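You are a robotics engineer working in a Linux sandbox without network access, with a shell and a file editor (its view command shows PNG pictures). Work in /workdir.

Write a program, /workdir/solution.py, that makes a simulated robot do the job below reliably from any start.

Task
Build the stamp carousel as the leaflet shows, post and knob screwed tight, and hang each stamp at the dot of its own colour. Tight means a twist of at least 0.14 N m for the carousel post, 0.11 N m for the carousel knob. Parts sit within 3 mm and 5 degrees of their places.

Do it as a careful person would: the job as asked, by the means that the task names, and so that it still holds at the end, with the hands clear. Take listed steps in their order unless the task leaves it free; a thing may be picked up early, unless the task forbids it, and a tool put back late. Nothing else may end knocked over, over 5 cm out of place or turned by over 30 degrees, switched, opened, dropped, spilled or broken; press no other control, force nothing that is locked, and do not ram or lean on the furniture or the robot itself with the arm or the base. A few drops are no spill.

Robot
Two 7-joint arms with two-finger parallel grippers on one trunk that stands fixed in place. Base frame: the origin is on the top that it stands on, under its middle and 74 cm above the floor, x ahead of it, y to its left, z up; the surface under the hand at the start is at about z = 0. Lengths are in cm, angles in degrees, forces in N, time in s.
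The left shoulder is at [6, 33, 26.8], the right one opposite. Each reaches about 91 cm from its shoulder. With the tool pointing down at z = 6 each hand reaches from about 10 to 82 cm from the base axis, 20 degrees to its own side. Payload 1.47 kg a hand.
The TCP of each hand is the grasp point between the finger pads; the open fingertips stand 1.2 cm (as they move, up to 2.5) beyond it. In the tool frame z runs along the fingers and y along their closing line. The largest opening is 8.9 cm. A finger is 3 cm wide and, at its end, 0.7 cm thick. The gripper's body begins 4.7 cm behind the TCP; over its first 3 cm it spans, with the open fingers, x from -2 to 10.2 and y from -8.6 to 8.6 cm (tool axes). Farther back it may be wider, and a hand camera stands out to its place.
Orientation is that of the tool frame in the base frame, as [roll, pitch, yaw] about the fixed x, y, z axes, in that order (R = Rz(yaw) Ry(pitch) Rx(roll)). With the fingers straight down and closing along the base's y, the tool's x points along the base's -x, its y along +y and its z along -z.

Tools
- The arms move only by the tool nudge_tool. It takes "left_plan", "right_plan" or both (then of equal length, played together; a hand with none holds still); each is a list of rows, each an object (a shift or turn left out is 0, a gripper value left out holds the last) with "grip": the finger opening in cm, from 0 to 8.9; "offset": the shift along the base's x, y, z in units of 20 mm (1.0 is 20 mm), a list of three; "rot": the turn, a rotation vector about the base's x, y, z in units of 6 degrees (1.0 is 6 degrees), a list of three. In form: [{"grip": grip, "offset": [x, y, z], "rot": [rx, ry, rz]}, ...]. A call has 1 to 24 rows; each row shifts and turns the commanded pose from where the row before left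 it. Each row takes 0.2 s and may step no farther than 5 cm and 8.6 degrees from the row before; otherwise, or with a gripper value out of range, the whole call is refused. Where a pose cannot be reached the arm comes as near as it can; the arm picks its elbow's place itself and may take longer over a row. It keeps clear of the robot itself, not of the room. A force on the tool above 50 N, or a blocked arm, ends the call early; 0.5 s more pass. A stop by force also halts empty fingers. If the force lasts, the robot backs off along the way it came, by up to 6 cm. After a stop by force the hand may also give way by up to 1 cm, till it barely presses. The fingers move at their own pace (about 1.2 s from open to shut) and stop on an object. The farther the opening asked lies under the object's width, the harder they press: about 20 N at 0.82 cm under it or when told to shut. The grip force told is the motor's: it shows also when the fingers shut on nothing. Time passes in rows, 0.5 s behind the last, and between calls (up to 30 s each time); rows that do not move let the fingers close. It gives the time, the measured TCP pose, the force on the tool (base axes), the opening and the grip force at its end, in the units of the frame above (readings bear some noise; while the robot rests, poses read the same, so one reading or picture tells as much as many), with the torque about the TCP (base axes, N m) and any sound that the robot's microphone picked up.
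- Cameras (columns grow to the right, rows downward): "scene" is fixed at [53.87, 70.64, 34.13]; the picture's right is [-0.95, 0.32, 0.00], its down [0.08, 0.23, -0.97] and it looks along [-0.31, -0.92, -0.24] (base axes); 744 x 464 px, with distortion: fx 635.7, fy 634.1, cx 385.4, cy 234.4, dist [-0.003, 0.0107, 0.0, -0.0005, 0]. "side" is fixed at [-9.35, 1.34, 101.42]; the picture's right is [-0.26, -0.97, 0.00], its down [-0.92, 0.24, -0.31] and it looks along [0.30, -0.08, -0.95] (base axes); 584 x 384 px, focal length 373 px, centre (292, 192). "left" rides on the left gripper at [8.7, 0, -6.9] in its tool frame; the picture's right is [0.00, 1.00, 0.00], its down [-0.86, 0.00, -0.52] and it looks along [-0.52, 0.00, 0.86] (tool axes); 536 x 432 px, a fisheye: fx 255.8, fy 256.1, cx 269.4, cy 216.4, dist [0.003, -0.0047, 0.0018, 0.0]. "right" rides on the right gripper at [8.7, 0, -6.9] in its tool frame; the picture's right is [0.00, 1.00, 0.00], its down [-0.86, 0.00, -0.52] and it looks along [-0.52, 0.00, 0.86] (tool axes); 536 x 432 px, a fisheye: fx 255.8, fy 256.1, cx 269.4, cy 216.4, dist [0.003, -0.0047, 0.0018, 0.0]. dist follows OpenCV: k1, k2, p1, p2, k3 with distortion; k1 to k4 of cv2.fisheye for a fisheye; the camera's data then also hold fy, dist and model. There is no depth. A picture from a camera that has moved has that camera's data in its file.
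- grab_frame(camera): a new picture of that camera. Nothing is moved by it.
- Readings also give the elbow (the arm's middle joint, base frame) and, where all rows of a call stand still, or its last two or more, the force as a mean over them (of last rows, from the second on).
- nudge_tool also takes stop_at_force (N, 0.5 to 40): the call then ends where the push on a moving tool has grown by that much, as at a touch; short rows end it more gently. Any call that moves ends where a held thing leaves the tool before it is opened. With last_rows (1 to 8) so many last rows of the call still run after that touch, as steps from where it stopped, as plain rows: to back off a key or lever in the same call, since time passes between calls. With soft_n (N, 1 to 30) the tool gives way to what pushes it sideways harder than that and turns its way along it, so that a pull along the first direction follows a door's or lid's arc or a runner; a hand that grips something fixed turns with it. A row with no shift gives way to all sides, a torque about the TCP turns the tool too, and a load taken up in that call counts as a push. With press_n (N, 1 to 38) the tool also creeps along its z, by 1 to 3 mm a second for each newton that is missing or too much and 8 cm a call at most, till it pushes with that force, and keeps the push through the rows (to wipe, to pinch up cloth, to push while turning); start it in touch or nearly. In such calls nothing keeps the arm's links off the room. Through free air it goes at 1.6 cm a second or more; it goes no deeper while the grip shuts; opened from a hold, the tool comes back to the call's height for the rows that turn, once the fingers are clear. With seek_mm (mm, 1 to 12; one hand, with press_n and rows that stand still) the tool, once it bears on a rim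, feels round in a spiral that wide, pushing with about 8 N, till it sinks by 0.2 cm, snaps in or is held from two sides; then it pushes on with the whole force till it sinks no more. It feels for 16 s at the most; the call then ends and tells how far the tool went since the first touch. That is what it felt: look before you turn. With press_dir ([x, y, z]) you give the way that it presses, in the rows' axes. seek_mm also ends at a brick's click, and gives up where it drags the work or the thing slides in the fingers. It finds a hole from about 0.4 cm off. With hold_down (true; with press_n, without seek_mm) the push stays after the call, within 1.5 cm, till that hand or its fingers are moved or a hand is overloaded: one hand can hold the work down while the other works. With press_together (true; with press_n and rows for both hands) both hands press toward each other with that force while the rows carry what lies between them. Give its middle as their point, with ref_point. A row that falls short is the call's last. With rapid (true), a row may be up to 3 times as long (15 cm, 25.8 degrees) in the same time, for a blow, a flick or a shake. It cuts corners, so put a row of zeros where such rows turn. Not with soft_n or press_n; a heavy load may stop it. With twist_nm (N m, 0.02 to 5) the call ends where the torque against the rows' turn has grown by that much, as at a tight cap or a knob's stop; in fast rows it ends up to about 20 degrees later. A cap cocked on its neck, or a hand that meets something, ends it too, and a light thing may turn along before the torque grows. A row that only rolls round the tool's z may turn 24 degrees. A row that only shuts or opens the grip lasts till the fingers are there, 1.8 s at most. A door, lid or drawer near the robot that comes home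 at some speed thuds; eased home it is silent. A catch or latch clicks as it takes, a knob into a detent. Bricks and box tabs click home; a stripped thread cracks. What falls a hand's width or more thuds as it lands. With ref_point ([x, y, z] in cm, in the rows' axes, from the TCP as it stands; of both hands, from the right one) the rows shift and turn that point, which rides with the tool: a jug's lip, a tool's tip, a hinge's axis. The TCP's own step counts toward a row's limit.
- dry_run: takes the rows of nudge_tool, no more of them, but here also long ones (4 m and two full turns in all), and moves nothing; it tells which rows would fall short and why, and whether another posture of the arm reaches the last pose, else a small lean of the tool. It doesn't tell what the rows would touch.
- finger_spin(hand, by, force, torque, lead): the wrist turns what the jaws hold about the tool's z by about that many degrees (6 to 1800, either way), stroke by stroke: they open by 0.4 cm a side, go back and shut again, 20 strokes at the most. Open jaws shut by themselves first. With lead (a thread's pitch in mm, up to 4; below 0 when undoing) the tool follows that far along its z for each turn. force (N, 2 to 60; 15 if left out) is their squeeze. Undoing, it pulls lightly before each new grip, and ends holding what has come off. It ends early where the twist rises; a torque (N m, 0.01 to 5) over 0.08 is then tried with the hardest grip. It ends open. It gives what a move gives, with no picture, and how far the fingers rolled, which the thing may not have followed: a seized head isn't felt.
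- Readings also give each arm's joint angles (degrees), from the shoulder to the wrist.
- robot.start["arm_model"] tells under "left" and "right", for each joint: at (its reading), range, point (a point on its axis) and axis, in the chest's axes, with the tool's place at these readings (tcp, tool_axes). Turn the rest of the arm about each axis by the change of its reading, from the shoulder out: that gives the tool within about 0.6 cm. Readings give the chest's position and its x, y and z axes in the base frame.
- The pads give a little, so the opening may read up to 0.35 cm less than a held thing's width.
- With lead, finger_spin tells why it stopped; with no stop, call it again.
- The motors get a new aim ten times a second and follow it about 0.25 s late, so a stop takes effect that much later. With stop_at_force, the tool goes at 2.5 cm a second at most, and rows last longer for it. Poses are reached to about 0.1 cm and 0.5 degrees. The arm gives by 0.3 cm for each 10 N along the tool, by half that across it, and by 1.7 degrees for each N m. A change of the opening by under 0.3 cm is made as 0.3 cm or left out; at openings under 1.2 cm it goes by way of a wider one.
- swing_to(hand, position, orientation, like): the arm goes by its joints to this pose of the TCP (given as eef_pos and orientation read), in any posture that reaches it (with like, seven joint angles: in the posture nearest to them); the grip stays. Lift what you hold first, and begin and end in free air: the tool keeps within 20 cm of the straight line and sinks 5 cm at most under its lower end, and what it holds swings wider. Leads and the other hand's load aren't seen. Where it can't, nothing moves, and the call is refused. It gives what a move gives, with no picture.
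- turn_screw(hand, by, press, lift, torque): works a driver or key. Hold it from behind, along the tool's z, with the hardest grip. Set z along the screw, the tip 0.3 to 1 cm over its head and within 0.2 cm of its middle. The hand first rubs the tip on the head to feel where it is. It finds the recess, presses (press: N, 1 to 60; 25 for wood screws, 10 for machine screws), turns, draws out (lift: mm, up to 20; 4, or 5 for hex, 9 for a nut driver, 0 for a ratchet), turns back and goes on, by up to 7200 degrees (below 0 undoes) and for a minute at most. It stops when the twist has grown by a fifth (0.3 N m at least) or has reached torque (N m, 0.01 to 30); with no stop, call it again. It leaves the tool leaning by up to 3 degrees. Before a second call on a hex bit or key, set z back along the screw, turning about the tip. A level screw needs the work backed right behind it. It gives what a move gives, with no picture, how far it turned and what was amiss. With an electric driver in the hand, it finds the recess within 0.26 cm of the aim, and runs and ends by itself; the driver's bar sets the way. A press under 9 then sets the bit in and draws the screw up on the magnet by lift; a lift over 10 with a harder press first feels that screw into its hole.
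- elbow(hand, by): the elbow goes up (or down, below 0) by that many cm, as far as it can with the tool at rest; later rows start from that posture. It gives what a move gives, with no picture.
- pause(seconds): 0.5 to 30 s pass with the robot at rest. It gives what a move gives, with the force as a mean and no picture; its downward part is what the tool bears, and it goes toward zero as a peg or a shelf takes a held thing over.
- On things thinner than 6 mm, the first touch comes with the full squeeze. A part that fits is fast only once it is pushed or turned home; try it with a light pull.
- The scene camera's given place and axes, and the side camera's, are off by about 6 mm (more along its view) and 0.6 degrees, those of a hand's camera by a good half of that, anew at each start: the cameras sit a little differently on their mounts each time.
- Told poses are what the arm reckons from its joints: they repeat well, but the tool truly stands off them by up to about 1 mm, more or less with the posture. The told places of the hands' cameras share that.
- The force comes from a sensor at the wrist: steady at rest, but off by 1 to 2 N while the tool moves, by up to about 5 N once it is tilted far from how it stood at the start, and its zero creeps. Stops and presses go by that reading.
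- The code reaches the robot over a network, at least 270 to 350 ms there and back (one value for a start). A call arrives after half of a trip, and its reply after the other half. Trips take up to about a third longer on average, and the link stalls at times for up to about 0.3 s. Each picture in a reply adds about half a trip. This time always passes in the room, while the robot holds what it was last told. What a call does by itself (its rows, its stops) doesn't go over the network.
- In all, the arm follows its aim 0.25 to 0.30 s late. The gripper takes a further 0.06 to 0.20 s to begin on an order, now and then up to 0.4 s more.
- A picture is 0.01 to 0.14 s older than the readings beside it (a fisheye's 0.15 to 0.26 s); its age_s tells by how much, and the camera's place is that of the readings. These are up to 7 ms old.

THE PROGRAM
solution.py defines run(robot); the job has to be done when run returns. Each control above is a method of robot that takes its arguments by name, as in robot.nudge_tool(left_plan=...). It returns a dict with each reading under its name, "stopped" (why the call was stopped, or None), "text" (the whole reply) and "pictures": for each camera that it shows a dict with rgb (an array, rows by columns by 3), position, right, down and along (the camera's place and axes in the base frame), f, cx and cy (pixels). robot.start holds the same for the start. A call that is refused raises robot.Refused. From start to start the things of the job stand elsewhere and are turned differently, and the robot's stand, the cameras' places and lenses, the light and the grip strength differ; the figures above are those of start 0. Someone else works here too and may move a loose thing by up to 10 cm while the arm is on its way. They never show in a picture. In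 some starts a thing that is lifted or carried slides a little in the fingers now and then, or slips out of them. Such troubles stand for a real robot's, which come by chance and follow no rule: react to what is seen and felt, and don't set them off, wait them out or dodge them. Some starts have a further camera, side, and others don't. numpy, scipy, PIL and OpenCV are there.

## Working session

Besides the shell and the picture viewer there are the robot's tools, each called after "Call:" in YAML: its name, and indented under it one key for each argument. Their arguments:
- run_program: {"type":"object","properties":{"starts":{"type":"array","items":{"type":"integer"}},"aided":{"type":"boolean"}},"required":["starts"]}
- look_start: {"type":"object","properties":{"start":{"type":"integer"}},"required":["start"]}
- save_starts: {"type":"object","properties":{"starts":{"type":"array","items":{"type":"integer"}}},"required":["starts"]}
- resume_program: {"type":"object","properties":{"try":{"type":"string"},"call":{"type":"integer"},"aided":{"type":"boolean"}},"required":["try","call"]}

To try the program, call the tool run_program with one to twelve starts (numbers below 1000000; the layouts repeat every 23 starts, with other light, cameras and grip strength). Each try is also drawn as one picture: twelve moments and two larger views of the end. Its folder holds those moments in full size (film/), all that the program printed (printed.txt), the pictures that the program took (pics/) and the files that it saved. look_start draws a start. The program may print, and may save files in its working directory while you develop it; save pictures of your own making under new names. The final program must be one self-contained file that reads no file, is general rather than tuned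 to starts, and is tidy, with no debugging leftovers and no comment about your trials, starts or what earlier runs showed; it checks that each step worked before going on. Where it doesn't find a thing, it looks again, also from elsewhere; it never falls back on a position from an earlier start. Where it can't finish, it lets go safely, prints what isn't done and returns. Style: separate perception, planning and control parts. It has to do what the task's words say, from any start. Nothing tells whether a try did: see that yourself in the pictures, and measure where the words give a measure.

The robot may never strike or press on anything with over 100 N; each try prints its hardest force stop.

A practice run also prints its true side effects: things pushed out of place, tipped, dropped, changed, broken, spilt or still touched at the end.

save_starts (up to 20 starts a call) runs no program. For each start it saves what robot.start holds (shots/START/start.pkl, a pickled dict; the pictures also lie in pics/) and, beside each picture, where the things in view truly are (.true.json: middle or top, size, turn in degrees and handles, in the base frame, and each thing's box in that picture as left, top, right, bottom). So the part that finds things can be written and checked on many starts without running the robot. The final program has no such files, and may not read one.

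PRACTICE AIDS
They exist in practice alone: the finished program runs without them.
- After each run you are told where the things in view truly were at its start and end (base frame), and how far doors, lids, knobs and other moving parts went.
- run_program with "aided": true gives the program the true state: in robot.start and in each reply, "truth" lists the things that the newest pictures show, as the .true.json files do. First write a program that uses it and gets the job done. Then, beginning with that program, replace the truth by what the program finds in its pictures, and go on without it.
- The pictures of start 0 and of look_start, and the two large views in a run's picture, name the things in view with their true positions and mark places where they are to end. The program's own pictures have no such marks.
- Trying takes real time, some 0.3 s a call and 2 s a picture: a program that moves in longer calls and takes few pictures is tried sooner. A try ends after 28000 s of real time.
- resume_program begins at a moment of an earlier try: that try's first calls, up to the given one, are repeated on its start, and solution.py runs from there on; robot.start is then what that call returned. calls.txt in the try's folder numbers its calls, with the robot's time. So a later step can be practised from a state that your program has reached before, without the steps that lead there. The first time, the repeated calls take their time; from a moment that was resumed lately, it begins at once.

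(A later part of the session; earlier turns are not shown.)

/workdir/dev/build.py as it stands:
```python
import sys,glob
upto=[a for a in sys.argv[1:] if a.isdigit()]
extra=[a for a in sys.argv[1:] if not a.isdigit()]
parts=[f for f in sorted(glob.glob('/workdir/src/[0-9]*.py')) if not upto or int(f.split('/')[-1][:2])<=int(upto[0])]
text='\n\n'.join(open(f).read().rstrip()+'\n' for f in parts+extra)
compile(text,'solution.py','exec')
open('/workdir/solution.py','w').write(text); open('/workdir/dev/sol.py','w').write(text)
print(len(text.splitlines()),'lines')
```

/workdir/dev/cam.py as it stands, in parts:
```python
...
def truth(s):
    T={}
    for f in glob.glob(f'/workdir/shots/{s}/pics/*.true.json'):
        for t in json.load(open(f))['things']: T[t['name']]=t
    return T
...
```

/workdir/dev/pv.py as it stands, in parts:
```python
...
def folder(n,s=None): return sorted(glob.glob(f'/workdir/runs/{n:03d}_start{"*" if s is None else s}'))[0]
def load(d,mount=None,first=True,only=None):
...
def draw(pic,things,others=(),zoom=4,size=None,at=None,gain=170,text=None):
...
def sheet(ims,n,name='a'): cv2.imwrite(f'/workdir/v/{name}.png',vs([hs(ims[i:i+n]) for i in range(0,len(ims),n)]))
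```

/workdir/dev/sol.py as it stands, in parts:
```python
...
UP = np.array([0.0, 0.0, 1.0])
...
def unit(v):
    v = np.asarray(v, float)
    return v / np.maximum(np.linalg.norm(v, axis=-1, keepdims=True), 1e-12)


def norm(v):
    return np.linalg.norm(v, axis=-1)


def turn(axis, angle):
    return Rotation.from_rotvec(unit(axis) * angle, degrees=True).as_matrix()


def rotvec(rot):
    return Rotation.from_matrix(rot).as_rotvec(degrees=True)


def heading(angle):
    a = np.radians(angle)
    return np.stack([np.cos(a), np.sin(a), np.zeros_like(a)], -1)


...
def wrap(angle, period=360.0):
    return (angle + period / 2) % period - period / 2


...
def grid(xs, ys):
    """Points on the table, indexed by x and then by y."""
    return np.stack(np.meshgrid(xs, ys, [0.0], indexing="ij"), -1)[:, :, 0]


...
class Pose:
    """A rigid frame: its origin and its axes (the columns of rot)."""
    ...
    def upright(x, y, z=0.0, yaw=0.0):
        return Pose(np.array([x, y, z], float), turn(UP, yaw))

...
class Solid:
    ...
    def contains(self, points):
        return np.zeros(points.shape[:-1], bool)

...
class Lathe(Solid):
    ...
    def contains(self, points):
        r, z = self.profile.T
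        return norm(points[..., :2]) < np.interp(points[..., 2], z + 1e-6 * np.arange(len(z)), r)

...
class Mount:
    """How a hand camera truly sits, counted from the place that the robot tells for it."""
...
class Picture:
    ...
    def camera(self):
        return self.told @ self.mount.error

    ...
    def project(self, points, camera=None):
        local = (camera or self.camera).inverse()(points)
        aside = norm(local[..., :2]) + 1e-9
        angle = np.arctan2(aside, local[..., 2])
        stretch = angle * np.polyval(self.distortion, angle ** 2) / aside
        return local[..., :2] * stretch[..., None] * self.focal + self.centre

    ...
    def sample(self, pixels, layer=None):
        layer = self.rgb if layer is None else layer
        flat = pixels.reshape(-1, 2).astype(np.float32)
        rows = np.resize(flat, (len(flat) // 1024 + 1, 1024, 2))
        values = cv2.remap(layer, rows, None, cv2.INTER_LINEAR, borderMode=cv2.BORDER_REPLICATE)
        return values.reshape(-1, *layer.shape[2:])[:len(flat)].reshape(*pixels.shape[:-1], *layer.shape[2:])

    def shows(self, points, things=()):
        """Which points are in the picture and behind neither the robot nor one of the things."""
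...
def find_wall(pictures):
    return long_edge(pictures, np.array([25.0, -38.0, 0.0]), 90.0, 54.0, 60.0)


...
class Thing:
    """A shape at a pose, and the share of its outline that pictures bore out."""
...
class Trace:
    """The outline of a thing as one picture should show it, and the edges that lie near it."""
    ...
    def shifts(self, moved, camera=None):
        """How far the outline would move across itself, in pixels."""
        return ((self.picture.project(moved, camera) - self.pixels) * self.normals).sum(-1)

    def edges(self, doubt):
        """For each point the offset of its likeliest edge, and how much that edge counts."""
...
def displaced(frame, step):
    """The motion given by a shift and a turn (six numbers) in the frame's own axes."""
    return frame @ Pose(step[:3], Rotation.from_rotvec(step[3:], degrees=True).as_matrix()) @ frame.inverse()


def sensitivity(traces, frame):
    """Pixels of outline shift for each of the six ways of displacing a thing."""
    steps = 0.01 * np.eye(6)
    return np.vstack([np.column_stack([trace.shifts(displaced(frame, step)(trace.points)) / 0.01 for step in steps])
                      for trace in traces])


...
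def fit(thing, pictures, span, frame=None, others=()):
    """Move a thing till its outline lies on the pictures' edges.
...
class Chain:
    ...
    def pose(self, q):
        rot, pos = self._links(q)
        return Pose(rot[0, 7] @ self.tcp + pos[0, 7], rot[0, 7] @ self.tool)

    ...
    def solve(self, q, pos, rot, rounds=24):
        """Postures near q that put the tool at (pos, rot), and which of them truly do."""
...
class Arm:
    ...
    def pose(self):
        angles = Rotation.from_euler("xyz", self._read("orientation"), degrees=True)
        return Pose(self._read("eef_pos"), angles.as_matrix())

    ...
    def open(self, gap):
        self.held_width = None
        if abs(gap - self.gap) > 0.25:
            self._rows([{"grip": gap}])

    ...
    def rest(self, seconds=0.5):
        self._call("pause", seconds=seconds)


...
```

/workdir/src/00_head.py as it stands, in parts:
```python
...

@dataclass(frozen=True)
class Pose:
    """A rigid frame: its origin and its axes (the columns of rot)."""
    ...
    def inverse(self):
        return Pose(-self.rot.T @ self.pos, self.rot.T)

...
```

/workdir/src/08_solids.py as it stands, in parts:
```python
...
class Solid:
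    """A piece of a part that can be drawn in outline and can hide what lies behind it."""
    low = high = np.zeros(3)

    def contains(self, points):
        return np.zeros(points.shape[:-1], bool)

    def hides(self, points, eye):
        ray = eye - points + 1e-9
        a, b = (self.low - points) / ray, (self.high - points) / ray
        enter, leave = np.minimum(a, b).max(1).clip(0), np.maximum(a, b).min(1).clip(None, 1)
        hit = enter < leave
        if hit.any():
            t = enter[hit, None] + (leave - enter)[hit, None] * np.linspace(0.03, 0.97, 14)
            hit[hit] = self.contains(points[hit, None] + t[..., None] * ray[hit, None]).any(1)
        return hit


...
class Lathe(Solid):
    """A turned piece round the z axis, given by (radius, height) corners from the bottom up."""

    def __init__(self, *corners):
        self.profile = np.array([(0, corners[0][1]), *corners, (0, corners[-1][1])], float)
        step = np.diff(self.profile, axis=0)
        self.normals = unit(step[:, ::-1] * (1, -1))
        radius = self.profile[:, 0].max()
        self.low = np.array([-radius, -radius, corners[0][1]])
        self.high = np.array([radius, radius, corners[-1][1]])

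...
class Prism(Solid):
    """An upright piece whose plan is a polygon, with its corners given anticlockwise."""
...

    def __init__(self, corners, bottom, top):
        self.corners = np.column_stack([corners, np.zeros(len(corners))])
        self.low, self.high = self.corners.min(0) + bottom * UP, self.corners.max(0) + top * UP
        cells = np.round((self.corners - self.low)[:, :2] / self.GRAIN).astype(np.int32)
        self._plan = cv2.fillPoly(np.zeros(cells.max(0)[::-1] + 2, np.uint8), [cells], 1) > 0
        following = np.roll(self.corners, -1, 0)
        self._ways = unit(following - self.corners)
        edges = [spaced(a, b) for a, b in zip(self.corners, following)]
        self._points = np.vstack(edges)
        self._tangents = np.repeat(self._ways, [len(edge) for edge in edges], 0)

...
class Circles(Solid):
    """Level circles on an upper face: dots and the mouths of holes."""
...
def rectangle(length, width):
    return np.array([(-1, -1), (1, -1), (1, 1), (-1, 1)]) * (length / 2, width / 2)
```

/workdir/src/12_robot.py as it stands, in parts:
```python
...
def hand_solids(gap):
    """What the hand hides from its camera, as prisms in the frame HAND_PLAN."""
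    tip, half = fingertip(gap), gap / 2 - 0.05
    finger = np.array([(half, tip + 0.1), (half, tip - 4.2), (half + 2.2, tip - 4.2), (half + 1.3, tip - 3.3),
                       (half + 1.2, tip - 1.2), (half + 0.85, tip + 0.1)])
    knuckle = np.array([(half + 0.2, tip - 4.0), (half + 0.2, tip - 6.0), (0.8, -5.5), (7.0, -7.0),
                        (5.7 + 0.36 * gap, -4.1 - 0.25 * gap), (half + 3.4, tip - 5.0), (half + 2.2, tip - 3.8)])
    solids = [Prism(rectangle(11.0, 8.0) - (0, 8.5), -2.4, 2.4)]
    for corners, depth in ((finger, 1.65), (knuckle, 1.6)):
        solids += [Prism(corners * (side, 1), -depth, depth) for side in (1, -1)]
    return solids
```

```bash
cd /workdir
python3 - <<'EOF'
p='/workdir/src/08_solids.py'; s=open(p).read()
s=s.replace('''    low = high = np.zeros(3)
''','''    low = high = np.zeros(3)
    paint = None
''')
s=s.replace('''    def __init__(self, *corners):
        self.profile''','''    def __init__(self, paint, *corners):
        self.paint = paint
        self.profile''')
s=s.replace('''    def __init__(self, corners, bottom, top):
        self.corners''','''    def __init__(self, paint, corners, bottom, top):
        self.paint = paint
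        self.corners''')
open(p,'w').write(s)
p='/workdir/src/12_robot.py'; s=open(p).read()
s=s.replace('Prism(rectangle','Prism("dark", rectangle').replace('Prism(corners','Prism("dark", corners')
open(p,'w').write(s)
EOF
cat > src/10_kit.py <<'EOF'
class Shape:
    """A part of the kit. It stands on z = 0 with its axis along z.

    barrels are cylinders (end, end, radius) that enclose it; period is the
    smallest turn about z that leaves its outline the same, zero if any does.
    """

    def __init__(self, name, solids, barrels, period=0):
        self.name, self.solids, self.period = name, solids, period
        self.barrels = np.array([np.r_[a, b, radius] for a, b, radius in barrels], float)
        self.height = max(solid.high[2] for solid in solids)

    def outline(self, eye):
        return tuple(np.vstack(column) for column in zip(*(solid.outline(eye) for solid in self.solids)))


def barrel(radius, bottom, top):
    return bottom * UP, top * UP, radius


class Stamp(Shape):
    """A knob stamp; its label faces along x."""
    WIDTH, BLOCK_TOP, KNOB_RADIUS = 1.9, 1.3, 1.12

    def __init__(self, name, length, knob_bottom, top):
        self.length, self.knob_bottom = length, knob_bottom
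        r = self.KNOB_RADIUS
        super().__init__(name, [
            Prism("wood", rectangle(self.WIDTH, length), 0.15, self.BLOCK_TOP),
            Lathe("wood", (0.4, 1.0), (0.4, knob_bottom + 0.3)),
            Lathe("any", (r - 0.25, knob_bottom), (r, knob_bottom + 0.35), (r, top - 0.72),
                  (r - 0.22, top - 0.25), (r - 0.72, top))],
            [((0, -length / 2, 0.65), (0, length / 2, 0.65), 1.15), barrel(0.4, 0, top), barrel(r, knob_bottom, top)],
            period=180)


class ForkDisc(Shape):
    """A disc with a hub and a fork for each stamp; colours run anticlockwise from x."""
    THICKNESS, HUB_TOP, DOT_RADIUS = 0.22, 2.2, 0.76

    def __init__(self, name, reach, core, hub, stamp, colours):
        self.reach, self.hub, self.stamp, self.colours = reach, hub, stamp, colours
        self.seat = reach - 1.52
        self.bearings = np.arange(len(colours)) * 360 / len(colours)
        self.dots = heading(self.bearings) * (reach - 3.55) + self.THICKNESS * UP
        arm, slot, root = 1.26, 0.48, reach - 2.1
        half = [(np.sqrt(core ** 2 - arm ** 2), arm), (reach - 0.25, arm), (reach, arm - 0.2), (reach, slot + 0.25),
                (reach - 0.5, slot), (root + 0.3, slot), (root + 0.05, slot / 2)]
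        fork = np.array([(x, -y, 0) for x, y in half] + [(x, y, 0) for x, y in half[::-1]])
        plan = np.vstack([fork @ turn(UP, bearing).T for bearing in self.bearings])[:, :2]
        super().__init__(name, [
            Prism("sheet", plan, 0.0, self.THICKNESS), Lathe("dark", (hub, 0.0), (hub, self.HUB_TOP)),
            Circles(self.dots, self.DOT_RADIUS), Circles([self.HUB_TOP * UP], 0.52)],
            [barrel(reach, 0, 0.3), barrel(hub, 0, self.HUB_TOP)], period=360 / len(colours))


FOOT = Shape("foot", [Lathe("dark", (5.7, 0.0), (6.0, 0.3), (6.0, 0.95), (1.5, 1.8)),
                      Lathe(None, (0.38, 1.7), (0.38, 2.8))], [barrel(6.0, 0, 1.8), barrel(0.4, 0, 2.8)])
POST = Shape("post", [Lathe("steel", (1.2, 0.0), (1.2, 5.8)), Lathe("steel", (0.48, 5.6), (0.48, 16.35)),
                      Lathe(None, (0.3, 16.2), (0.3, 17.3))], [barrel(1.2, 0, 5.8), barrel(0.5, 0, 17.3)])
SPACER = Shape("spacer", [Lathe("dark", (1.03, 0.0), (1.03, 6.2)), Circles([6.2 * UP], 0.53)], [barrel(1.05, 0, 6.2)])
KNOB = Shape("knob", [Lathe("dark", (0.85, 0.0), (0.85, 1.3)),
                      Lathe("dark", (1.3, 1.25), (1.5, 1.45), (1.5, 2.2), (1.25, 2.45))], [barrel(1.5, 0, 2.45)])
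PEG_PLATE = Shape("peg plate", [Prism("plate", rectangle(10.4, 5.0), 0.0, 1.2)],
                  [barrel(2.5, 0, 1.2), *(((x, 0, 0), (x, 0, 2.0), 3.4) for x in (-2.9, 2.9))], period=180)
LARGE_STAMP = Stamp("large stamp", 4.0, 4.55, 6.65)
SMALL_STAMP = Stamp("small stamp", 3.0, 3.95, 6.1)
LARGE_DISC = ForkDisc("large disc", 8.1, 4.0, 1.2, LARGE_STAMP,
                      ["blue", "orange", "white", "green", "purple", "red", "black", "yellow"])
SMALL_DISC = ForkDisc("small disc", 6.1, 2.2, 1.15, SMALL_STAMP, ["teal", "brown", "grey", "pink"])
EOF
cat > src/26_calib.py <<'EOF'
def calibrate(mount, things, pictures, doubts):
    """Adjust the camera's mount together with the places of upright things; returns the things."""
    count, nudges = len(things), [displaced(Pose(np.zeros(3)), step) for step in 0.01 * np.eye(6)]
    for doubt in doubts:
        normal = np.diag(np.r_[np.full(6, 10.0), np.full(3 * count, 0.1)])
        pull = np.zeros(len(normal))
        pull[:6] = -10.0 * np.r_[mount.error.pos, rotvec(mount.error.rot)]
        for k, thing in enumerate(things):
            columns = np.r_[0:6, 6 + 3 * k:9 + 3 * k]
            for picture in pictures:
                trace = Trace(thing, picture, things[:k] + things[k + 1:], 2 * doubt + 1)
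                if len(trace.points) > 8:
                    offsets, weight = trace.edges(doubt)
                    jacobian = np.column_stack(
                        [trace.shifts(trace.points, picture.camera @ nudge) / 0.01 for nudge in nudges]
                        + [sensitivity([trace], thing.pose)[:, (0, 1, 5)]])
                    normal[np.ix_(columns, columns)] += jacobian.T * weight @ jacobian
                    pull[columns] += jacobian.T @ (weight * offsets)
        step = np.linalg.solve(normal, pull)
        mount.error = mount.error @ displaced(Pose(np.zeros(3)), step[:6])
        things = [replace(thing, pose=thing.pose @ Pose.upright(x, y, yaw=yaw))
                  for thing, (x, y, yaw) in zip(things, step[6:].reshape(-1, 3))]
    return things
EOF
python3 dev/build.py && cat >> dev/pv.py <<'EOF'
def true_things(s):
    out={}
    for n,t in truth(s).items():
        x,y,_=t['centre']; z=t['foot_top_z'][0]; c=n.split()[0]
        if 'stamp' in n: out[c]=Thing(LARGE_STAMP if c in LARGE_DISC.colours else SMALL_STAMP,Pose.upright(x,y,z,t['yaw']-90))
        else:
            sh={'carousel':FOOT,'spacer':SPACER,'large':LARGE_DISC,'small':SMALL_DISC}[c]; out[sh.name]=Thing(sh,Pose.upright(x,y,z,t['yaw']))
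    return out
SETS=[(19,s) for s in (0,1,2,3,4,5,6,7,8,9,11)]+[(18,15),(18,18)]
EOF
cat > dev/t_cal.py <<'EOF'
from pv import *
out={}
for n,s in SETS:
    m=Mount(); P,L=load(folder(n,s),m); T=true_things(s); t=time.time()
    f=calibrate(m,[T['foot']],P,(4,3,2,1)); e1=np.r_[m.error.pos,rotvec(m.error.rot)]; t1=time.time()
    R=calibrate(m,list(T.values()),P,(1.5,1,.8))
    d=np.array([np.r_[(a.pose.pos-b.pose.pos)[:2],wrap(a.pose.yaw-b.pose.yaw)] for a,b in zip(R,T.values()) if a.shape.period])
    print(s,e1,np.r_[m.error.pos,rotvec(m.error.rot)],'mean',d.mean(0),'sd',d.std(0),'%.1f %.1f'%(t1-t,time.time()-t1))
    out[s]=(m.error.pos,m.error.rot,{k:(r.pose.pos,r.pose.rot) for k,r in zip(T,R)})
pickle.dump(out,open('/workdir/dev/cal.pkl','wb'))
EOF
python3 dev/t_cal.py
```

```text
1041 lines
0 [ 0.02  0.07 -0.06  0.03 -0.3  -0.34] [-0.05  0.03  0.02  0.02 -0.2  -0.32] mean [-0.1  -0.01 -0.16] sd [0.04 0.05 0.39] 0.1 1.9
1 [ 0.04  0.54  0.2  -0.43  0.19 -0.17] [ 0.15  0.6   0.31 -0.25  0.02 -0.23] mean [0.04 0.11 0.33] sd [0.07 0.06 0.66] 0.1 1.9
2 [-0.05 -0.11  0.45 -0.18  0.08  0.16] [-0.   -0.12  0.51 -0.16  0.02  0.16] mean [ 0.04 -0.01 -0.01] sd [0.04 0.04 0.4 ] 0.1 1.9
3 [ 0.27  0.32  0.45 -0.69  0.27 -0.15] [ 0.28  0.33  0.53 -0.61  0.26 -0.16] mean [ 0.02 -0.05 -0.13] sd [0.05 0.04 0.51] 0.1 1.8
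4 [-0.02  0.26 -0.3   0.19  0.28  0.16] [ 0.04  0.26 -0.21  0.25  0.22  0.12] mean [-0.01 -0.04  0.28] sd [0.05 0.05 0.55] 0.1 1.9
5 [ 0.14  0.27 -0.12 -0.25 -0.05  0.6 ] [ 0.14  0.26 -0.05 -0.21 -0.04  0.61] mean [-0.01 -0.01 -0.36] sd [0.05 0.03 0.64] 0.1 1.9
6 [ 0.01  0.64 -0.14  0.12 -0.17  0.17] [ 0.08  0.53 -0.09  0.   -0.28  0.16] mean [0.07 0.02 0.17] sd [0.04 0.04 0.47] 0.1 1.9
7 [ 0.4  -0.19  0.67 -0.38  0.23  0.1 ] [ 0.35 -0.19  0.76 -0.31  0.32  0.12] mean [-0.02 -0.04 -0.02] sd [0.03 0.05 0.47] 0.1 1.9
8 [ 0.3   0.21  0.15 -0.1   0.35 -0.24] [ 0.27  0.23  0.23 -0.01  0.41 -0.23] mean [-0.04 -0.03  0.09] sd [0.04 0.03 0.6 ] 0.1 1.8
9 [ 0.09  0.09  0.05 -0.44 -0.01 -0.11] [ 0.1   0.12  0.14 -0.32 -0.01 -0.11] mean [ 0.07 -0.    0.06] sd [0.05 0.02 0.48] 0.1 1.9
11 [ 0.13  0.21  0.07  0.24  0.04 -0.46] [ 0.08  0.11  0.12  0.13  0.1  -0.41] mean [ 0.02 -0.06  0.1 ] sd [0.05 0.05 0.4 ] 0.1 1.9
15 [ 0.07  0.29 -0.47 -0.6   0.16 -0.25] [ 0.07  0.22 -0.41 -0.66  0.15 -0.22] mean [-0.07 -0.05 -0.09] sd [0.04 0.04 0.71] 0.1 1.9
18 [-0.01 -0.   -0.51  0.1   0.21 -0.06] [ 0.04  0.02 -0.43  0.19  0.13 -0.07] mean [-0.01  0.03 -0.06] sd [0.03 0.04 0.33] 0.1 1.8
```

```bash
cd /workdir && cat >> dev/pv.py <<'EOF'
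def calibrated(n,s):
    m=Mount(); a,b,c=pickle.load(open('/workdir/dev/cal.pkl','rb'))[s]; m.error=Pose(a,b); P,L=load(folder(n,s),m)
    return P,{k:Thing(t.shape,Pose(*c[k])) for k,t in true_things(s).items()}
EOF
cat > dev/t_col.py <<'EOF'
from pv import *
D={}
def add(k,v):
    if len(v): D.setdefault(k,[]).append(np.atleast_2d(v))
rng=np.random.default_rng(0)
for n,s in SETS:
    P,T=calibrated(n,s); al=list(T.values()); per={}
    for p in P:
        for k,t in T.items():
            oth=[o for o in al if o is not t]
            def col(loc,hide=oth):
                w=t.pose(np.array(loc,float)); return p.sample(p.project(w[p.shows(w,hide)]))
            if isinstance(t.shape,Stamp):
                c=col([(0,0,t.shape.height-1.1)]); per.setdefault('knob '+k,[]).append(c)
                add('wood top',col([(0,y,1.32) for y in(-1,1)],al))
                add('wood side',col([(-.97,y,.8) for y in(-1,1)],al)); add('label',col([(.97,y,.75) for y in(-.6,0,.6)],al))
                add('near table',col([(x,0,0.01) for x in(-1.8,1.8)],al))
            elif isinstance(t.shape,ForkDisc):
                for c,d in zip(t.shape.colours,t.shape.dots): per.setdefault('dot '+c,[]).append(col([d+.03*UP],al))
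                add('sheet',col(heading(t.shape.bearings)*(t.shape.reach-2.45)+.25*UP,al)); add('hub',col([(0,0,1.2)]))
            elif k=='foot': add('foot',col(heading(np.arange(0,360,60))*4+UP))
            else: add('spacer',col([(0,0,z) for z in(1.5,3,4.5)]))
        w=np.c_[rng.uniform(12,42,60),T['foot'].pose.pos[1]+rng.uniform(-30,20,60),np.full(60,.02)]
        w=w[np.array([norm(w-t.pose.pos)>t.shape.barrels[:,-1].max()+3 for t in al]).all(0)]
        add('table',p.sample(p.project(w[p.shows(w,al)])))
    for k,v in per.items(): add(k,np.median(np.vstack(v),0))
for k in sorted(D):
    v=np.vstack(D[k]); l=np.log(v+.03); f=np.c_[l.mean(1),l[:,0]-l[:,1],l[:,2]-l[:,1]]
    print('%-12s'%k,len(v),'rgb',np.median(v,0),' L',np.percentile(f[:,0],[5,50,95]),'rg',np.percentile(f[:,1],[5,50,95]),'bg',np.percentile(f[:,2],[5,50,95]))
EOF
python3 dev/t_col.py
```

```text
dot black    13 rgb [0.4  0.41 0.43]  L [-0.93 -0.82 -0.73] rg [-0.03 -0.02  0.  ] bg [0.02 0.04 0.08]
dot blue     13 rgb [0.35 0.5  1.12]  L [-0.55 -0.47 -0.45] rg [-0.39 -0.33 -0.29] bg [0.74 0.78 0.81]
dot brown    13 rgb [0.47 0.34 0.26]  L [-1.1  -0.98 -0.94] rg [0.27 0.33 0.37] bg [-0.35 -0.26 -0.2 ]
dot green    13 rgb [0.29 0.73 0.38]  L [-0.81 -0.75 -0.67] rg [-0.87 -0.85 -0.77] bg [-0.63 -0.61 -0.55]
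dot grey     13 rgb [0.54 0.57 0.61]  L [-0.64 -0.51 -0.45] rg [-0.05 -0.05 -0.04] bg [0.06 0.08 0.09]
dot orange   13 rgb [1.21 0.65 0.27]  L [-0.51 -0.45 -0.37] rg [0.55 0.6  0.61] bg [-0.88 -0.8  -0.63]
dot pink     13 rgb [1.09 0.6  0.88]  L [-0.31 -0.15 -0.11] rg [0.5  0.57 0.6 ] bg [0.33 0.36 0.38]
dot purple   13 rgb [0.62 0.38 0.93]  L [-0.5  -0.45 -0.39] rg [0.39 0.45 0.5 ] bg [0.77 0.83 0.87]
dot red      13 rgb [1.04 0.37 0.4 ]  L [-0.67 -0.57 -0.52] rg [0.89 0.96 1.04] bg [0.02 0.05 0.06]
dot teal     13 rgb [0.22 0.78 0.82]  L [-0.69 -0.56 -0.51] rg [-1.25 -1.16 -1.05] bg [0.05 0.05 0.07]
dot white    13 rgb [1.24 1.28 1.34]  L [0.21 0.28 0.3 ] rg [-0.03 -0.02 -0.01] bg [0.04 0.04 0.05]
dot yellow   13 rgb [1.21 1.07 0.39]  L [-0.25 -0.2  -0.13] rg [0.11 0.12 0.12] bg [-1.11 -0.95 -0.86]
foot         771 rgb [0.34 0.35 0.38]  L [-1.15 -0.95 -0.72] rg [-0.05 -0.03 -0.01] bg [0.04 0.07 0.09]
hub          210 rgb [0.26 0.26 0.28]  L [-1.49 -1.22 -0.94] rg [-0.05 -0.03  0.  ] bg [0.   0.04 0.08]
knob black   13 rgb [0.36 0.36 0.39]  L [-1.02 -0.92 -0.76] rg [-0.03 -0.01  0.  ] bg [0.03 0.05 0.07]
knob blue    13 rgb [0.4  0.53 1.1 ]  L [-0.48 -0.43 -0.41] rg [-0.33 -0.27 -0.24] bg [0.65 0.7  0.78]
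knob brown   13 rgb [0.54 0.4  0.34]  L [-0.9  -0.8  -0.67] rg [0.25 0.29 0.31] bg [-0.22 -0.16 -0.13]
knob green   13 rgb [0.36 0.72 0.44]  L [-0.73 -0.66 -0.52] rg [-0.72 -0.68 -0.59] bg [-0.55 -0.49 -0.39]
knob grey    13 rgb [0.56 0.59 0.64]  L [-0.57 -0.47 -0.31] rg [-0.05 -0.04 -0.03] bg [0.06 0.07 0.09]
knob orange  13 rgb [1.11 0.6  0.31]  L [-0.58 -0.48 -0.35] rg [0.55 0.58 0.63] bg [-0.79 -0.62 -0.52]
knob pink    13 rgb [1.11 0.62 0.9 ]  L [-0.25 -0.12 -0.03] rg [0.52 0.54 0.58] bg [0.32 0.34 0.36]
knob purple  13 rgb [0.52 0.34 0.78]  L [-0.69 -0.59 -0.43] rg [0.36 0.4  0.49] bg [0.7  0.75 0.86]
knob red     13 rgb [0.93 0.29 0.29]  L [-0.86 -0.77 -0.67] rg [1.01 1.12 1.17] bg [-0.02  0.    0.04]
knob teal    13 rgb [0.36 0.95 1.01]  L [-0.39 -0.29 -0.24] rg [-0.95 -0.89 -0.84] bg [0.04 0.05 0.07]
knob white   13 rgb [1.06 1.08 1.07]  L [-0.01  0.1   0.19] rg [-0.02 -0.01 -0.  ] bg [-0.    0.02  0.04]
knob yellow  13 rgb [1.06 0.92 0.24]  L [-0.57 -0.42 -0.34] rg [0.13 0.14 0.15] bg [-1.33 -1.22 -1.06]
label        1638 rgb [0.6  0.55 0.5 ]  L [-0.89 -0.55 -0.29] rg [0.04 0.08 0.13] bg [-0.17 -0.1  -0.05]
near table   1969 rgb [0.78 0.77 0.77]  L [-0.45 -0.22 -0.05] rg [-0.01  0.01  0.08] bg [-0.07 -0.01  0.02]
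sheet        1245 rgb [0.77 0.79 0.85]  L [-0.37 -0.18 -0.02] rg [-0.18 -0.04  0.09] bg [-0.03  0.07  0.17]
spacer       335 rgb [0.24 0.24 0.23]  L [-1.57 -1.33 -0.89] rg [-0.04 -0.    0.03] bg [-0.07 -0.02  0.05]
table        3007 rgb [0.99 0.99 0.98]  L [-0.27  0.02  0.17] rg [-0.01 -0.    0.01] bg [-0.02 -0.    0.02]
wood side    1348 rgb [0.56 0.47 0.38]  L [-1.14 -0.7  -0.35] rg [0.09 0.16 0.26] bg [-0.43 -0.21 -0.1 ]
wood top     1792 rgb [0.7  0.55 0.38]  L [-0.85 -0.58 -0.37] rg [0.17 0.23 0.27] bg [-0.44 -0.35 -0.19]
```

```bash
cd /workdir && python3 - <<'EOF'
p='/workdir/src/10_kit.py'; s=open(p).read()
i=s.index('class Stamp')
head='''# Colours as (lightness, red over green, blue over green): logarithms, against the bare table.
# Each has a middle value and the leeway on either side of it.
PAINTS = {
    "bare": ((0.0, 0.0, 0.0), (0.45, 0.015, 0.02)), "dark": ((-1.5, -0.02, 0.03), (0.75, 0.06, 0.1)),
    "wood": ((-0.75, 0.2, -0.32), (0.45, 0.09, 0.17)), "sheet": ((-0.2, -0.04, 0.1), (0.3, 0.03, 0.05)),
    "plate": ((-0.55, -0.2, 0.22), (0.35, 0.07, 0.08)), "steel": ((-0.55, 0.0, 0.0), (0.3, 0.04, 0.06)),
    "blue": ((-0.45, -0.3, 0.72), (0.3, 0.14, 0.25)), "orange": ((-0.47, 0.58, -0.7), (0.3, 0.14, 0.3)),
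    "white": ((0.2, -0.01, 0.02), (0.3, 0.03, 0.04)), "green": ((-0.7, -0.74, -0.53), (0.3, 0.25, 0.2)),
    "purple": ((-0.52, 0.42, 0.78), (0.3, 0.14, 0.25)), "red": ((-0.67, 1.02, 0.02), (0.35, 0.3, 0.1)),
    "black": ((-1.05, -0.02, 0.04), (0.35, 0.05, 0.06)), "yellow": ((-0.3, 0.13, -1.08), (0.35, 0.07, 0.4)),
    "teal": ((-0.42, -1.0, 0.05), (0.35, 0.35, 0.08)), "brown": ((-0.9, 0.32, -0.2), (0.3, 0.09, 0.1)),
    "grey": ((-0.5, -0.04, 0.07), (0.2, 0.03, 0.04)), "pink": ((-0.15, 0.55, 0.34), (0.3, 0.14, 0.1))}
UPRIGHT = Pose(np.zeros(3))


def lying(height, tilt=90.0, spin=0.0):
    """A resting pose with the axis tipped toward x and its lower end that high."""
    return Pose(height * UP, turn((0, 1, 0), tilt) @ turn(UP, spin))


class Shape:
    """A part of the kit. It stands on z = 0 with its axis along z.

    barrels are cylinders (end, end, radius) that enclose it, falls are the other poses that it
    can rest in, and period is the least turn about z after which it looks the same (0: any).
    """

    def __init__(self, name, solids, barrels, falls=(), period=0):
        self.name, self.solids, self.falls, self.period = name, solids, falls, period
        self.barrels = np.array([np.r_[a, b, radius] for a, b, radius in barrels], float)
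        self.height = max(solid.high[2] for solid in solids)

    def outline(self, eye):
        return tuple(np.vstack(column) for column in zip(*(solid.outline(eye) for solid in self.solids)))

    @functools.cached_property
    def filling(self):
        """Points strewn through each painted solid."""
        rng = np.random.default_rng(0)
        strewn = [(solid, rng.uniform(solid.low, solid.high, (600, 3))) for solid in self.solids if solid.paint]
        return [(solid, points[solid.contains(points)]) for solid, points in strewn]

    @functools.cached_property
    def probes(self):
        """Points well inside the part, with the paint that they show from every side."""
        found = []
        for solid, points in self.filling:
            margin = np.minimum(0.45, 0.3 * (solid.high - solid.low))
            for shift in np.vstack([np.diag(margin), -np.diag(margin)]):
                points = points[solid.contains((points + shift).clip(solid.low - 0.02, solid.high + 0.02))
                                & (points + shift > solid.low).all(1) & (points + shift < solid.high).all(1)]
            found.append((solid.paint, points[:24 if solid.paint == "sheet" else 8]))
        return found


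def barrel(radius, bottom, top):
    return bottom * UP, top * UP, radius


'''
s=head+s[i:]
s=s.replace('''    def __init__(self, name, length, knob_bottom, top):
        self.length, self.knob_bottom = length, knob_bottom
        r = self.KNOB_RADIUS
        super().__init__(name, [''','''    def __init__(self, colour, length, knob_bottom, top):
        self.length, self.knob_bottom = length, knob_bottom
        r, droop = self.KNOB_RADIUS, np.degrees((length / 2 - self.KNOB_RADIUS) / (top - 2.0))
        super().__init__(f"{colour} stamp", [''')
s=s.replace('Lathe("any",','Lathe(colour,')
s=s.replace('''            period=180)


class ForkDisc''','''            falls=[lying(0.95, 88.0), lying(length / 2 + 0.2, 90.0 + droop, 90.0)], period=180)


class ForkDisc''')
s=s.replace('''    def __init__(self, name, reach, core, hub, stamp, colours):
        self.reach, self.hub, self.stamp, self.colours = reach, hub, stamp, colours
''','''    def __init__(self, name, reach, core, hub, colours, stamp_size):
        self.reach, self.hub, self.colours = reach, hub, colours
        self.stamps = [Stamp(colour, *stamp_size) for colour in colours]
''')
s=s.replace('''period=360 / len(colours))
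''','''period=360)

    @functools.cached_property
    def probes(self):
        return super().probes + [(colour, dot[None]) for colour, dot in zip(self.colours, self.dots)]
''')
s=s.replace('[barrel(1.2, 0, 5.8), barrel(0.5, 0, 17.3)])','\n             [barrel(1.2, 0, 5.8), barrel(0.5, 0, 17.3)], falls=[lying(1.2)])').replace(')], \n',')],\n')
s=s.replace(' [barrel(1.05, 0, 6.2)])','\n               [barrel(1.05, 0, 6.2)], falls=[lying(1.03)])')
i=s.index('LARGE_STAMP =')
s=s[:i]+'''LARGE_DISC = ForkDisc("large disc", 8.1, 4.0, 1.2,
                      ["blue", "orange", "white", "green", "purple", "red", "black", "yellow"], (4.0, 4.55, 6.65))
SMALL_DISC = ForkDisc("small disc", 6.1, 2.2, 1.15, ["teal", "brown", "grey", "pink"], (3.0, 3.95, 6.1))
STAMPS = LARGE_DISC.stamps + SMALL_DISC.stamps
'''
open(p,'w').write(s)
p='/workdir/dev/pv.py'; s=open(p).read()
s=s.replace("out[c]=Thing(LARGE_STAMP if c in LARGE_DISC.colours else SMALL_STAMP,","out[c]=Thing(next(x for x in STAMPS if x.name.startswith(c)),")
open(p,'w').write(s)
EOF
cat > src/28_find.py <<'EOF'
def tones(rgb):
    """Colours in the terms of PAINTS."""
    red, green, blue = np.moveaxis(np.log(rgb + 0.03), -1, 0)
    return np.stack([(red + green + blue) / 3, red - green, blue - green], -1)


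def likeness(tone, paint):
    """From one where the tone is that of the paint to zero where it is clearly another."""
    middle, leeway = np.array(PAINTS[paint], np.float32)
    excess = (np.abs(tone - middle) - leeway).clip(0) / (0.35 * leeway + (0.0, 0.012, 0.015))
    return np.exp(-(excess ** 2).sum(-1))


class Evidence:
    """What several pictures together say of the space over a patch of the table."""
    CELL = 0.4

    def __init__(self, pictures, low, high):
        self.pictures = pictures
        self.points = grid(*(np.arange(a, b, self.CELL) for a, b in zip(low, high)))
        self._levels, self._layers = {}, {}

    def level(self, index):
        """For each picture the tones at that height, and where it shows them."""
        if index not in self._levels:
            points = self.points + (index + 0.5) * self.CELL * UP
            self._levels[index] = (
                np.array([tones(picture.sample(picture.project(points))) for picture in self.pictures]),
                np.array([picture.shows(points) for picture in self.pictures]))
        return self._levels[index]

    def layer(self, paint, index):
        """The share of the pictures that show the paint at each point of that height."""
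        if (paint, index) not in self._layers:
            tone, seen = self.level(index)
            self._layers[paint, index] = ((likeness(tone, paint) * seen).sum(0) / seen.sum(0).clip(2)).astype(np.float32)
        return self._layers[paint, index]

    def _mean_over(self, paint, offsets):
        width, depth = self.points.shape[:2]
        total = np.zeros((width, depth), np.float32)
        for i, j, k in np.floor(offsets / self.CELL + (0.5, 0.5, 0)).astype(int):
            if abs(i) < width and abs(j) < depth:
                total[max(-i, 0):width - max(i, 0), max(-j, 0):depth - max(j, 0)] += self.layer(paint, max(k, 0))[
                    max(i, 0):width + min(i, 0), max(j, 0):depth + min(j, 0)]
        return total / len(offsets)

    def matches(self, shape, rest, free):
        """The likeliest poses of a shape that rests in that way, with their scores."""
        probes = [(paint, rest(points)) for paint, points in shape.probes] + [("bare", surround(shape, rest))]
        period = shape.period if rest.tilt < 1 or rest.tilt > 179 else 360
        reach = max(norm(points[:, :2]).max() for _, points in probes)
        best, yaws = np.full(free.shape, -np.inf), np.zeros(free.shape)
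        for yaw in np.arange(0, max(period, 1), np.clip(50 / reach, 5, 20)):
            score = np.mean([np.log(0.08 + self._mean_over(paint, points @ turn(UP, yaw).T))
                             for paint, points in probes], 0)
            yaws[score > best] = yaw
            best = np.maximum(best, score)
        peaks = np.argwhere(free & (best == ndimage.maximum_filter(best, 7)))
        peaks = peaks[np.argsort(-best[tuple(peaks.T)])[:3]]
        return [(np.exp(best[i, j]), Pose.upright(*self.points[i, j, :2], yaw=yaws[i, j]) @ rest) for i, j in peaks]


def surround(shape, rest):
    """Points on the table just round a resting shape."""
    plan = rest(np.vstack([points for _, points in shape.filling]))[:, :2]
    around = np.random.default_rng(0).uniform(plan.min(0) - 1.5, plan.max(0) + 1.5, (300, 2))
    apart = norm(around[:, None] - plan).min(1)
    return np.pad(around[(apart > 0.7) & (apart < 1.4)][:20], ((0, 0), (0, 1)))


def best_views(thing, pictures, count=5):
    """The pictures that show the thing largest."""
    points = thing.pose(np.vstack([points for _, points in thing.shape.probes]))
    size = [picture.shows(points).mean() / norm(picture.camera.pos - thing.pose.pos) for picture in pictures]
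    return [pictures[i] for i in np.argsort(size)[::-1][:count] if size[i] > 0]


def paint_match(thing, pictures, others=()):
    """How well the pictures show the thing's paints where they belong."""
    shares = []
    for paint, points in thing.shape.probes:
        points = thing.pose(points)
        found = [likeness(tones(picture.sample(picture.project(points))), paint)[picture.shows(points, others)]
                 for picture in pictures]
        shares += [np.concatenate(found).mean()] if sum(map(len, found)) else []
    return float(np.exp(np.log(0.08 + np.array(shares)).mean())) if shares else 0.0


def table_frame(thing):
    """An upright frame under the thing's middle."""
    return Pose.upright(*thing.pose(thing.shape.height / 2 * UP)[:2])


def fit_on_table(thing, pictures, reach, yaw, others=()):
    """Fit a thing that rests on the table, so that it can only slide and turn."""
    turns = thing.shape.period or 1 < thing.pose.tilt < 179
    return fit(thing, pictures, (reach, reach, 0, 0, 0, yaw if turns else 0), table_frame(thing), others)


def find(shape, evidence, known, rests=(UPRIGHT,)):
    """The shape, resting on the table where no known thing is; None if it isn't seen."""
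    free = barrel_distance(evidence.points + UP, barrels_of(known)) > 0.3
    matches = sorted((match for rest in rests for match in evidence.matches(shape, rest, free)), key=lambda m: -m[0])
    best, best_score = None, 0.0
    for score, pose in matches[:4]:
        if score > 0.25 and score > 0.7 * matches[0][0]:
            views = best_views(Thing(shape, pose), evidence.pictures)
            thing = fit_on_table(Thing(shape, pose), views, 0.9, 14, known)
            score = thing.support * paint_match(thing, views, known)
            if score > best_score:
                best, best_score = thing, score
    return best, best_score


def barrels_of(things):
    """The enclosing cylinders of things, in the base frame."""
    return np.vstack([np.zeros((0, 7))] + [
        np.column_stack([thing.pose(b[:, :3]), thing.pose(b[:, 3:6]), b[:, 6]])
        for thing in things for b in [thing.shape.barrels]])


def barrel_distance(points, barrels):
    """Distance from each point to the nearest of the cylinders."""
    if not len(barrels):
        return np.full(points.shape[:-1], np.inf)
    middle, along = (barrels[:, :3] + barrels[:, 3:6]) / 2, barrels[:, 3:6] - barrels[:, :3]
    height = points @ unit(along).T - (middle * unit(along)).sum(1)
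    squared = (points ** 2).sum(-1)[..., None] - 2 * points @ middle.T + (middle ** 2).sum(1) - height ** 2
    out, over = np.sqrt(squared.clip(0)) - barrels[:, 6], np.abs(height) - norm(along) / 2
    return (np.hypot(out.clip(0), over.clip(0)) + np.maximum(out, over).clip(None, 0)).min(-1)
EOF
python3 dev/build.py && cat > dev/t_find.py <<'EOF'
from pv import *
ims=[]
for n,s in SETS[int(sys.argv[1]):int(sys.argv[2])]:
    P,T=calibrated(n,s); TT={t.shape.name:t for t in T.values()}; t0=time.time(); w=find_wall(P)
    E=Evidence(P,(-2,w.point[1]-2),(58,w.point[1]+84)); known=[]; out=[]
    for sh in [FOOT,PEG_PLATE,LARGE_DISC,SMALL_DISC,*STAMPS,SPACER,KNOB]:
        t,sc=find(sh,E,known)
        if t is None: out.append(sh.name+' NONE'); continue
        known.append(t); e=''
        if sh.name in TT:
            d=norm(t.pose.pos-TT[sh.name].pose.pos); a=wrap(t.pose.yaw-TT[sh.name].pose.yaw,sh.period) if sh.period else 0
            if d>.15 or abs(a)>2: e='!!%.1f,%.0f'%(d,a)
        out.append('%s %.2f/%.2f%s'%(sh.name[:5],t.support,sc/t.support,e))
        if sh in(PEG_PLATE,KNOB): ims.append(draw(best_views(t,P)[0],[t],size=110,zoom=3,text=s))
    print(s,'%.0fs'%(time.time()-t0),' '.join(out))
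sheet(ims,6)
EOF
python3 dev/t_find.py 0 6
```

```text
1219 lines
0 9s foot 0.89/1.08 peg p 0.74/0.58 large 0.70/1.03 small 0.75/0.83 blue  0.65/0.59 orang 0.41/0.57!!0.0,39 white 0.58/0.96!!0.0,3 green 0.71/0.79 purpl 0.39/0.51!!0.0,49 red s 0.70/0.70 black 0.73/0.75 yello 0.43/0.81!!0.0,-32 teal  0.66/0.42 brown 0.68/0.77 grey  0.36/0.93!!0.1,-55 pink  0.70/0.54 space 0.83/1.08 knob 0.96/1.08
1 8s foot 0.94/1.08 peg p 0.76/0.54 large 0.67/1.00 small 0.74/0.92 blue  0.65/0.37 orang 0.36/0.72!!0.0,-45 white 0.54/1.03 green 0.24/0.52!!49.6,-12 purpl 0.44/0.80!!0.1,-31 red s 0.71/0.79 black 0.69/0.70 yello 0.71/0.67 teal  0.67/0.47 brown 0.41/0.88!!0.0,52 grey  0.67/0.95!!0.0,-2 pink  0.43/0.37!!0.0,57 space 0.86/1.08 knob 0.96/1.07
2 10s foot 0.94/1.08 peg p 0.81/0.69 large 0.71/1.02 small 0.75/0.90 blue  0.52/0.43!!21.4,-24 orang 0.37/0.82!!0.0,-44 white 0.58/0.95 green 0.70/0.40 purpl 0.51/0.41!!33.6,53 red s 0.74/0.76 black 0.78/0.66 yello 0.78/0.54 teal  0.70/0.36 brown 0.22/0.49!!66.5,-55 grey  0.57/0.94!!0.0,63 pink  0.67/0.52 space 0.95/1.06 knob 0.97/1.00
3 10s foot 0.93/1.08 peg p 0.30/0.38 large 0.72/1.04 small 0.73/0.95 blue  0.62/0.42 orang 0.46/0.69!!0.0,-9 white 0.46/1.02!!0.1,-10 green 0.70/0.70 purpl 0.36/0.54!!0.0,46 red s 0.41/0.80!!0.0,-43 black 0.69/0.69 yello 0.72/0.76 teal  0.71/0.33 brown 0.46/0.83!!0.0,-52 grey  0.42/1.05!!0.0,-38 pink  0.68/0.70 space 0.27/1.03!!23.8,0 knob 0.14/0.91
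4 10s foot 0.92/1.08 peg p 0.71/0.52 large 0.63/1.05 small 0.69/0.93 blue  0.38/0.45!!0.0,48 orang 0.39/0.94!!0.0,-44 white 0.27/0.81!!1.3,86 green 0.60/0.72 purpl 0.65/0.89 red s 0.71/0.84 black 0.65/0.75 yello 0.66/0.79 teal  0.45/0.42!!0.0,-59 brown 0.45/0.88!!0.1,-59 grey  0.45/0.53!!0.0,57 pink  0.68/0.71 space 0.85/1.07 knob 0.95/1.08
5 10s foot 0.93/1.08 peg p 0.47/0.61 large 0.67/1.04 small 0.70/0.94 blue  0.61/0.49 orang 0.69/0.53 white 0.60/0.95 green 0.67/0.66 purpl 0.36/0.54!!0.0,-54 red s 0.72/0.88 black 0.67/0.88 yello 0.70/0.54 teal  0.42/0.41!!0.0,-59 brown 0.67/0.95 grey  0.45/0.90!!0.0,65 pink  0.64/0.58 space 0.79/1.08 knob 0.94/1.07
```

```bash
cd /workdir && python3 - <<'EOF'
p='/workdir/src/10_kit.py'; s=open(p).read()
i=s.index('        found = []\n        for solid, points in self.filling'); j=s.index('def barrel(')
s=s[:i]+'''        found = []
        for solid, points in self.filling:
            margin = np.minimum(0.35, 0.3 * (solid.high - solid.low))
            for shift in np.vstack([np.diag(margin), -np.diag(margin)]):
                points = points[((points + shift > solid.low) & (points + shift < solid.high)).all(1)]
                points = points[solid.contains(points + shift)]
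            found.append((solid.paint, scattered(points, 24 if solid.paint == "sheet" else 10)))
        return found


def scattered(points, count):
    """Some of the points, as far from each other as may be."""
    chosen, apart = [], norm(points - points.mean(0))
    for _ in range(count):
        chosen.append(points[apart.argmax()])
        apart = np.minimum(apart, norm(points - chosen[-1]))
    return np.array(chosen)


'''+s[j:]
s=s.replace("(600, 3)","(1500, 3)")
open(p,'w').write(s)
p='/workdir/src/28_find.py'; s=open(p).read()
s=s.replace("(300, 2))","(400, 2))").replace("apart = norm(around[:, None] - plan).min(1)","apart = norm(around[:, None] - plan[::3]).min(1)")
s=s.replace("np.pad(around[(apart > 0.7) & (apart < 1.4)][:20], ((0, 0), (0, 1)))","np.pad(scattered(around[(apart > 0.5) & (apart < 1.0)], 20), ((0, 0), (0, 1)))")
s=s.replace("def surround(","@functools.lru_cache(maxsize=None)\ndef surround(")
open(p,'w').write(s)
p='/workdir/src/00_head.py'; s=open(p).read()
s=s.replace('''@dataclass(frozen=True)
class Pose:''','''@dataclass(frozen=True, eq=False)
class Pose:''')
open(p,'w').write(s)
EOF
python3 dev/build.py && cat > dev/t_col.py <<'EOF'
from pv import *
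D={}; ims=[]
for n,s in SETS:
    P,T=calibrated(n,s); w=find_wall(P); E=Evidence(P,(30,w.point[1]+20),(58,w.point[1]+60))
    pl,_=find(PEG_PLATE,E,list(T.values())); 
    po=[fit_on_table(Thing(POST,pl.pose@Pose.upright(x,0,1.2)),best_views(pl,P),.8,0) for x in(-2.9,2.9)]
    b=max(po,key=lambda t:t.support); print(s,'%.2f'%pl.support,[round(t.support,2) for t in po],pl.pose.inverse()(b.pose.pos),pl.pose.inverse()(T['spacer'].pose.pos) if T['spacer'].pose.pos[2]>1 else '')
    ims.append(draw(best_views(pl,P)[0],[pl,b],size=(130,130),zoom=3,text=s,at=pl.pose.pos+3*UP))
    T['plate']=pl; T['post']=b; al=list(T.values())
    for p in P:
        for k,t in T.items():
            for i,(paint,pts) in enumerate(t.shape.probes):
                w=t.pose(pts); key=paint+('.dot' if isinstance(t.shape,ForkDisc) and i>1 else '')+(str(i) if paint in('wood','steel') else '')
                D.setdefault(key,[]).append(tones(p.sample(p.project(w[p.shows(w,[o for o in al if o is not t])]))))
for k in sorted(D):
    f=np.vstack(D[k]); q=np.percentile(f,[10,50,90],axis=0)
    print('%-11s'%k,'L',q[:,0],'rg',q[:,1],'bg',q[:,2],'%.2f'%likeness(f,k.split('.')[0].strip('01')).mean())
sheet(ims,5)
EOF
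python3 dev/t_col.py
```

```text
1229 lines
0 0.74 [0.12, 0.67] [2.83 0.01 1.2 ] 
1 0.76 [0.08, 0.67] [2.81 0.02 1.2 ] 
2 0.80 [0.11, 0.65] [2.84 0.04 1.2 ] 
3 0.77 [0.14, 0.69] [2.82 0.06 1.2 ] [-1.93  1.95  1.2 ]
4 0.71 [0.1, 0.61] [2.8 0.1 1.2] 
5 0.76 [0.1, 0.66] [2.81 0.05 1.2 ] 
6 0.80 [0.1, 0.66] [2.81 0.06 1.2 ] 
7 0.78 [0.1, 0.71] [2.78 0.02 1.2 ] 
8 0.78 [0.12, 0.69] [2.83 0.01 1.2 ] 
9 0.74 [0.09, 0.61] [2.85 0.08 1.2 ] 
11 0.73 [0.1, 0.65] [2.8  0.05 1.2 ] 
15 0.77 [0.14, 0.67] [2.86 0.02 1.2 ] 
18 0.75 [0.09, 0.61] [2.77 0.01 1.2 ] 
black       L [-1.47 -1.29 -0.98] rg [-0.02  0.01  0.05] bg [-0.1  -0.02  0.04] 0.65
black.dot   L [-1.03 -0.79 -0.58] rg [-0.03 -0.02  0.  ] bg [0.   0.06 0.09] 0.85
blue        L [-0.89 -0.73 -0.53] rg [-0.48 -0.4  -0.26] bg [0.69 0.82 0.88] 0.71
blue.dot    L [-0.6  -0.49 -0.39] rg [-0.4  -0.31 -0.25] bg [0.67 0.77 0.85] 1.00
brown       L [-1.25 -1.08 -0.86] rg [0.29 0.35 0.4 ] bg [-0.44 -0.34 -0.23] 0.49
brown.dot   L [-1.17 -0.99 -0.76] rg [0.19 0.3  0.37] bg [-0.38 -0.24 -0.09] 0.69
dark        L [-1.66 -1.16 -0.85] rg [-0.04 -0.02  0.01] bg [-0.05  0.04  0.08] 0.96
green       L [-1.12 -0.97 -0.77] rg [-1.01 -0.87 -0.63] bg [-0.77 -0.69 -0.56] 0.78
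green.dot   L [-0.87 -0.74 -0.63] rg [-0.91 -0.85 -0.63] bg [-0.68 -0.61 -0.45] 0.98
grey        L [-0.81 -0.58 -0.38] rg [-0.05 -0.03 -0.  ] bg [-0.01  0.05  0.08] 0.75
grey.dot    L [-0.64 -0.52 -0.37] rg [-0.06 -0.04 -0.03] bg [0.05 0.08 0.09] 0.94
orange      L [-0.88 -0.7  -0.44] rg [0.56 0.63 0.66] bg [-1.14 -0.92 -0.63] 0.75
orange.dot  L [-0.58 -0.44 -0.31] rg [0.53 0.6  0.63] bg [-0.99 -0.8  -0.54] 0.97
pink        L [-0.45 -0.23 -0.08] rg [0.53 0.58 0.62] bg [0.27 0.34 0.37] 0.95
pink.dot    L [-0.46 -0.15 -0.04] rg [0.45 0.55 0.6 ] bg [0.28 0.35 0.38] 0.91
plate       L [-0.57 -0.37 -0.22] rg [-0.11 -0.1  -0.09] bg [0.12 0.14 0.15] 0.53
purple      L [-0.92 -0.73 -0.52] rg [0.41 0.53 0.61] bg [0.67 0.89 1.  ] 0.79
purple.dot  L [-0.55 -0.46 -0.38] rg [0.32 0.47 0.55] bg [0.68 0.86 0.95] 0.98
red         L [-1.1  -0.91 -0.64] rg [0.91 1.16 1.31] bg [-0.13 -0.05  0.02] 0.83
red.dot     L [-0.73 -0.57 -0.4 ] rg [0.69 0.95 1.14] bg [0.   0.04 0.08] 0.97
sheet       L [-0.79 -0.27 -0.09] rg [-0.07 -0.04  0.09] bg [0.01 0.07 0.11] 0.60
steel0      L [-0.71 -0.45 -0.28] rg [-0.09 -0.03 -0.  ] bg [0.   0.04 0.11] 0.70
steel1      L [-0.62 -0.48 -0.33] rg [-0.02 -0.01  0.01] bg [-0.03 -0.    0.03] 1.00
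teal        L [-0.75 -0.57 -0.35] rg [-1.38 -1.2  -0.87] bg [-0.    0.04  0.06] 0.95
teal.dot    L [-0.95 -0.58 -0.4 ] rg [-1.31 -1.11 -0.61] bg [0.04 0.06 0.07] 0.89
white       L [-0.21  0.01  0.17] rg [-0.02 -0.01  0.01] bg [-0.03  0.01  0.03] 0.86
white.dot   L [0.2  0.27 0.35] rg [-0.03 -0.02 -0.01] bg [0.03 0.05 0.06] 1.00
wood0       L [-0.95 -0.64 -0.39] rg [0.08 0.23 0.27] bg [-0.45 -0.34 -0.07] 0.83
wood1       L [-1.11 -0.84 -0.48] rg [-0.55  0.24  0.57] bg [-0.61 -0.35  0.37] 0.39
yellow      L [-0.76 -0.56 -0.31] rg [0.12 0.14 0.16] bg [-1.67 -1.35 -1.  ] 0.76
yellow.dot  L [-0.33 -0.19 -0.09] rg [0.1  0.12 0.12] bg [-1.27 -0.95 -0.7 ] 0.99
```

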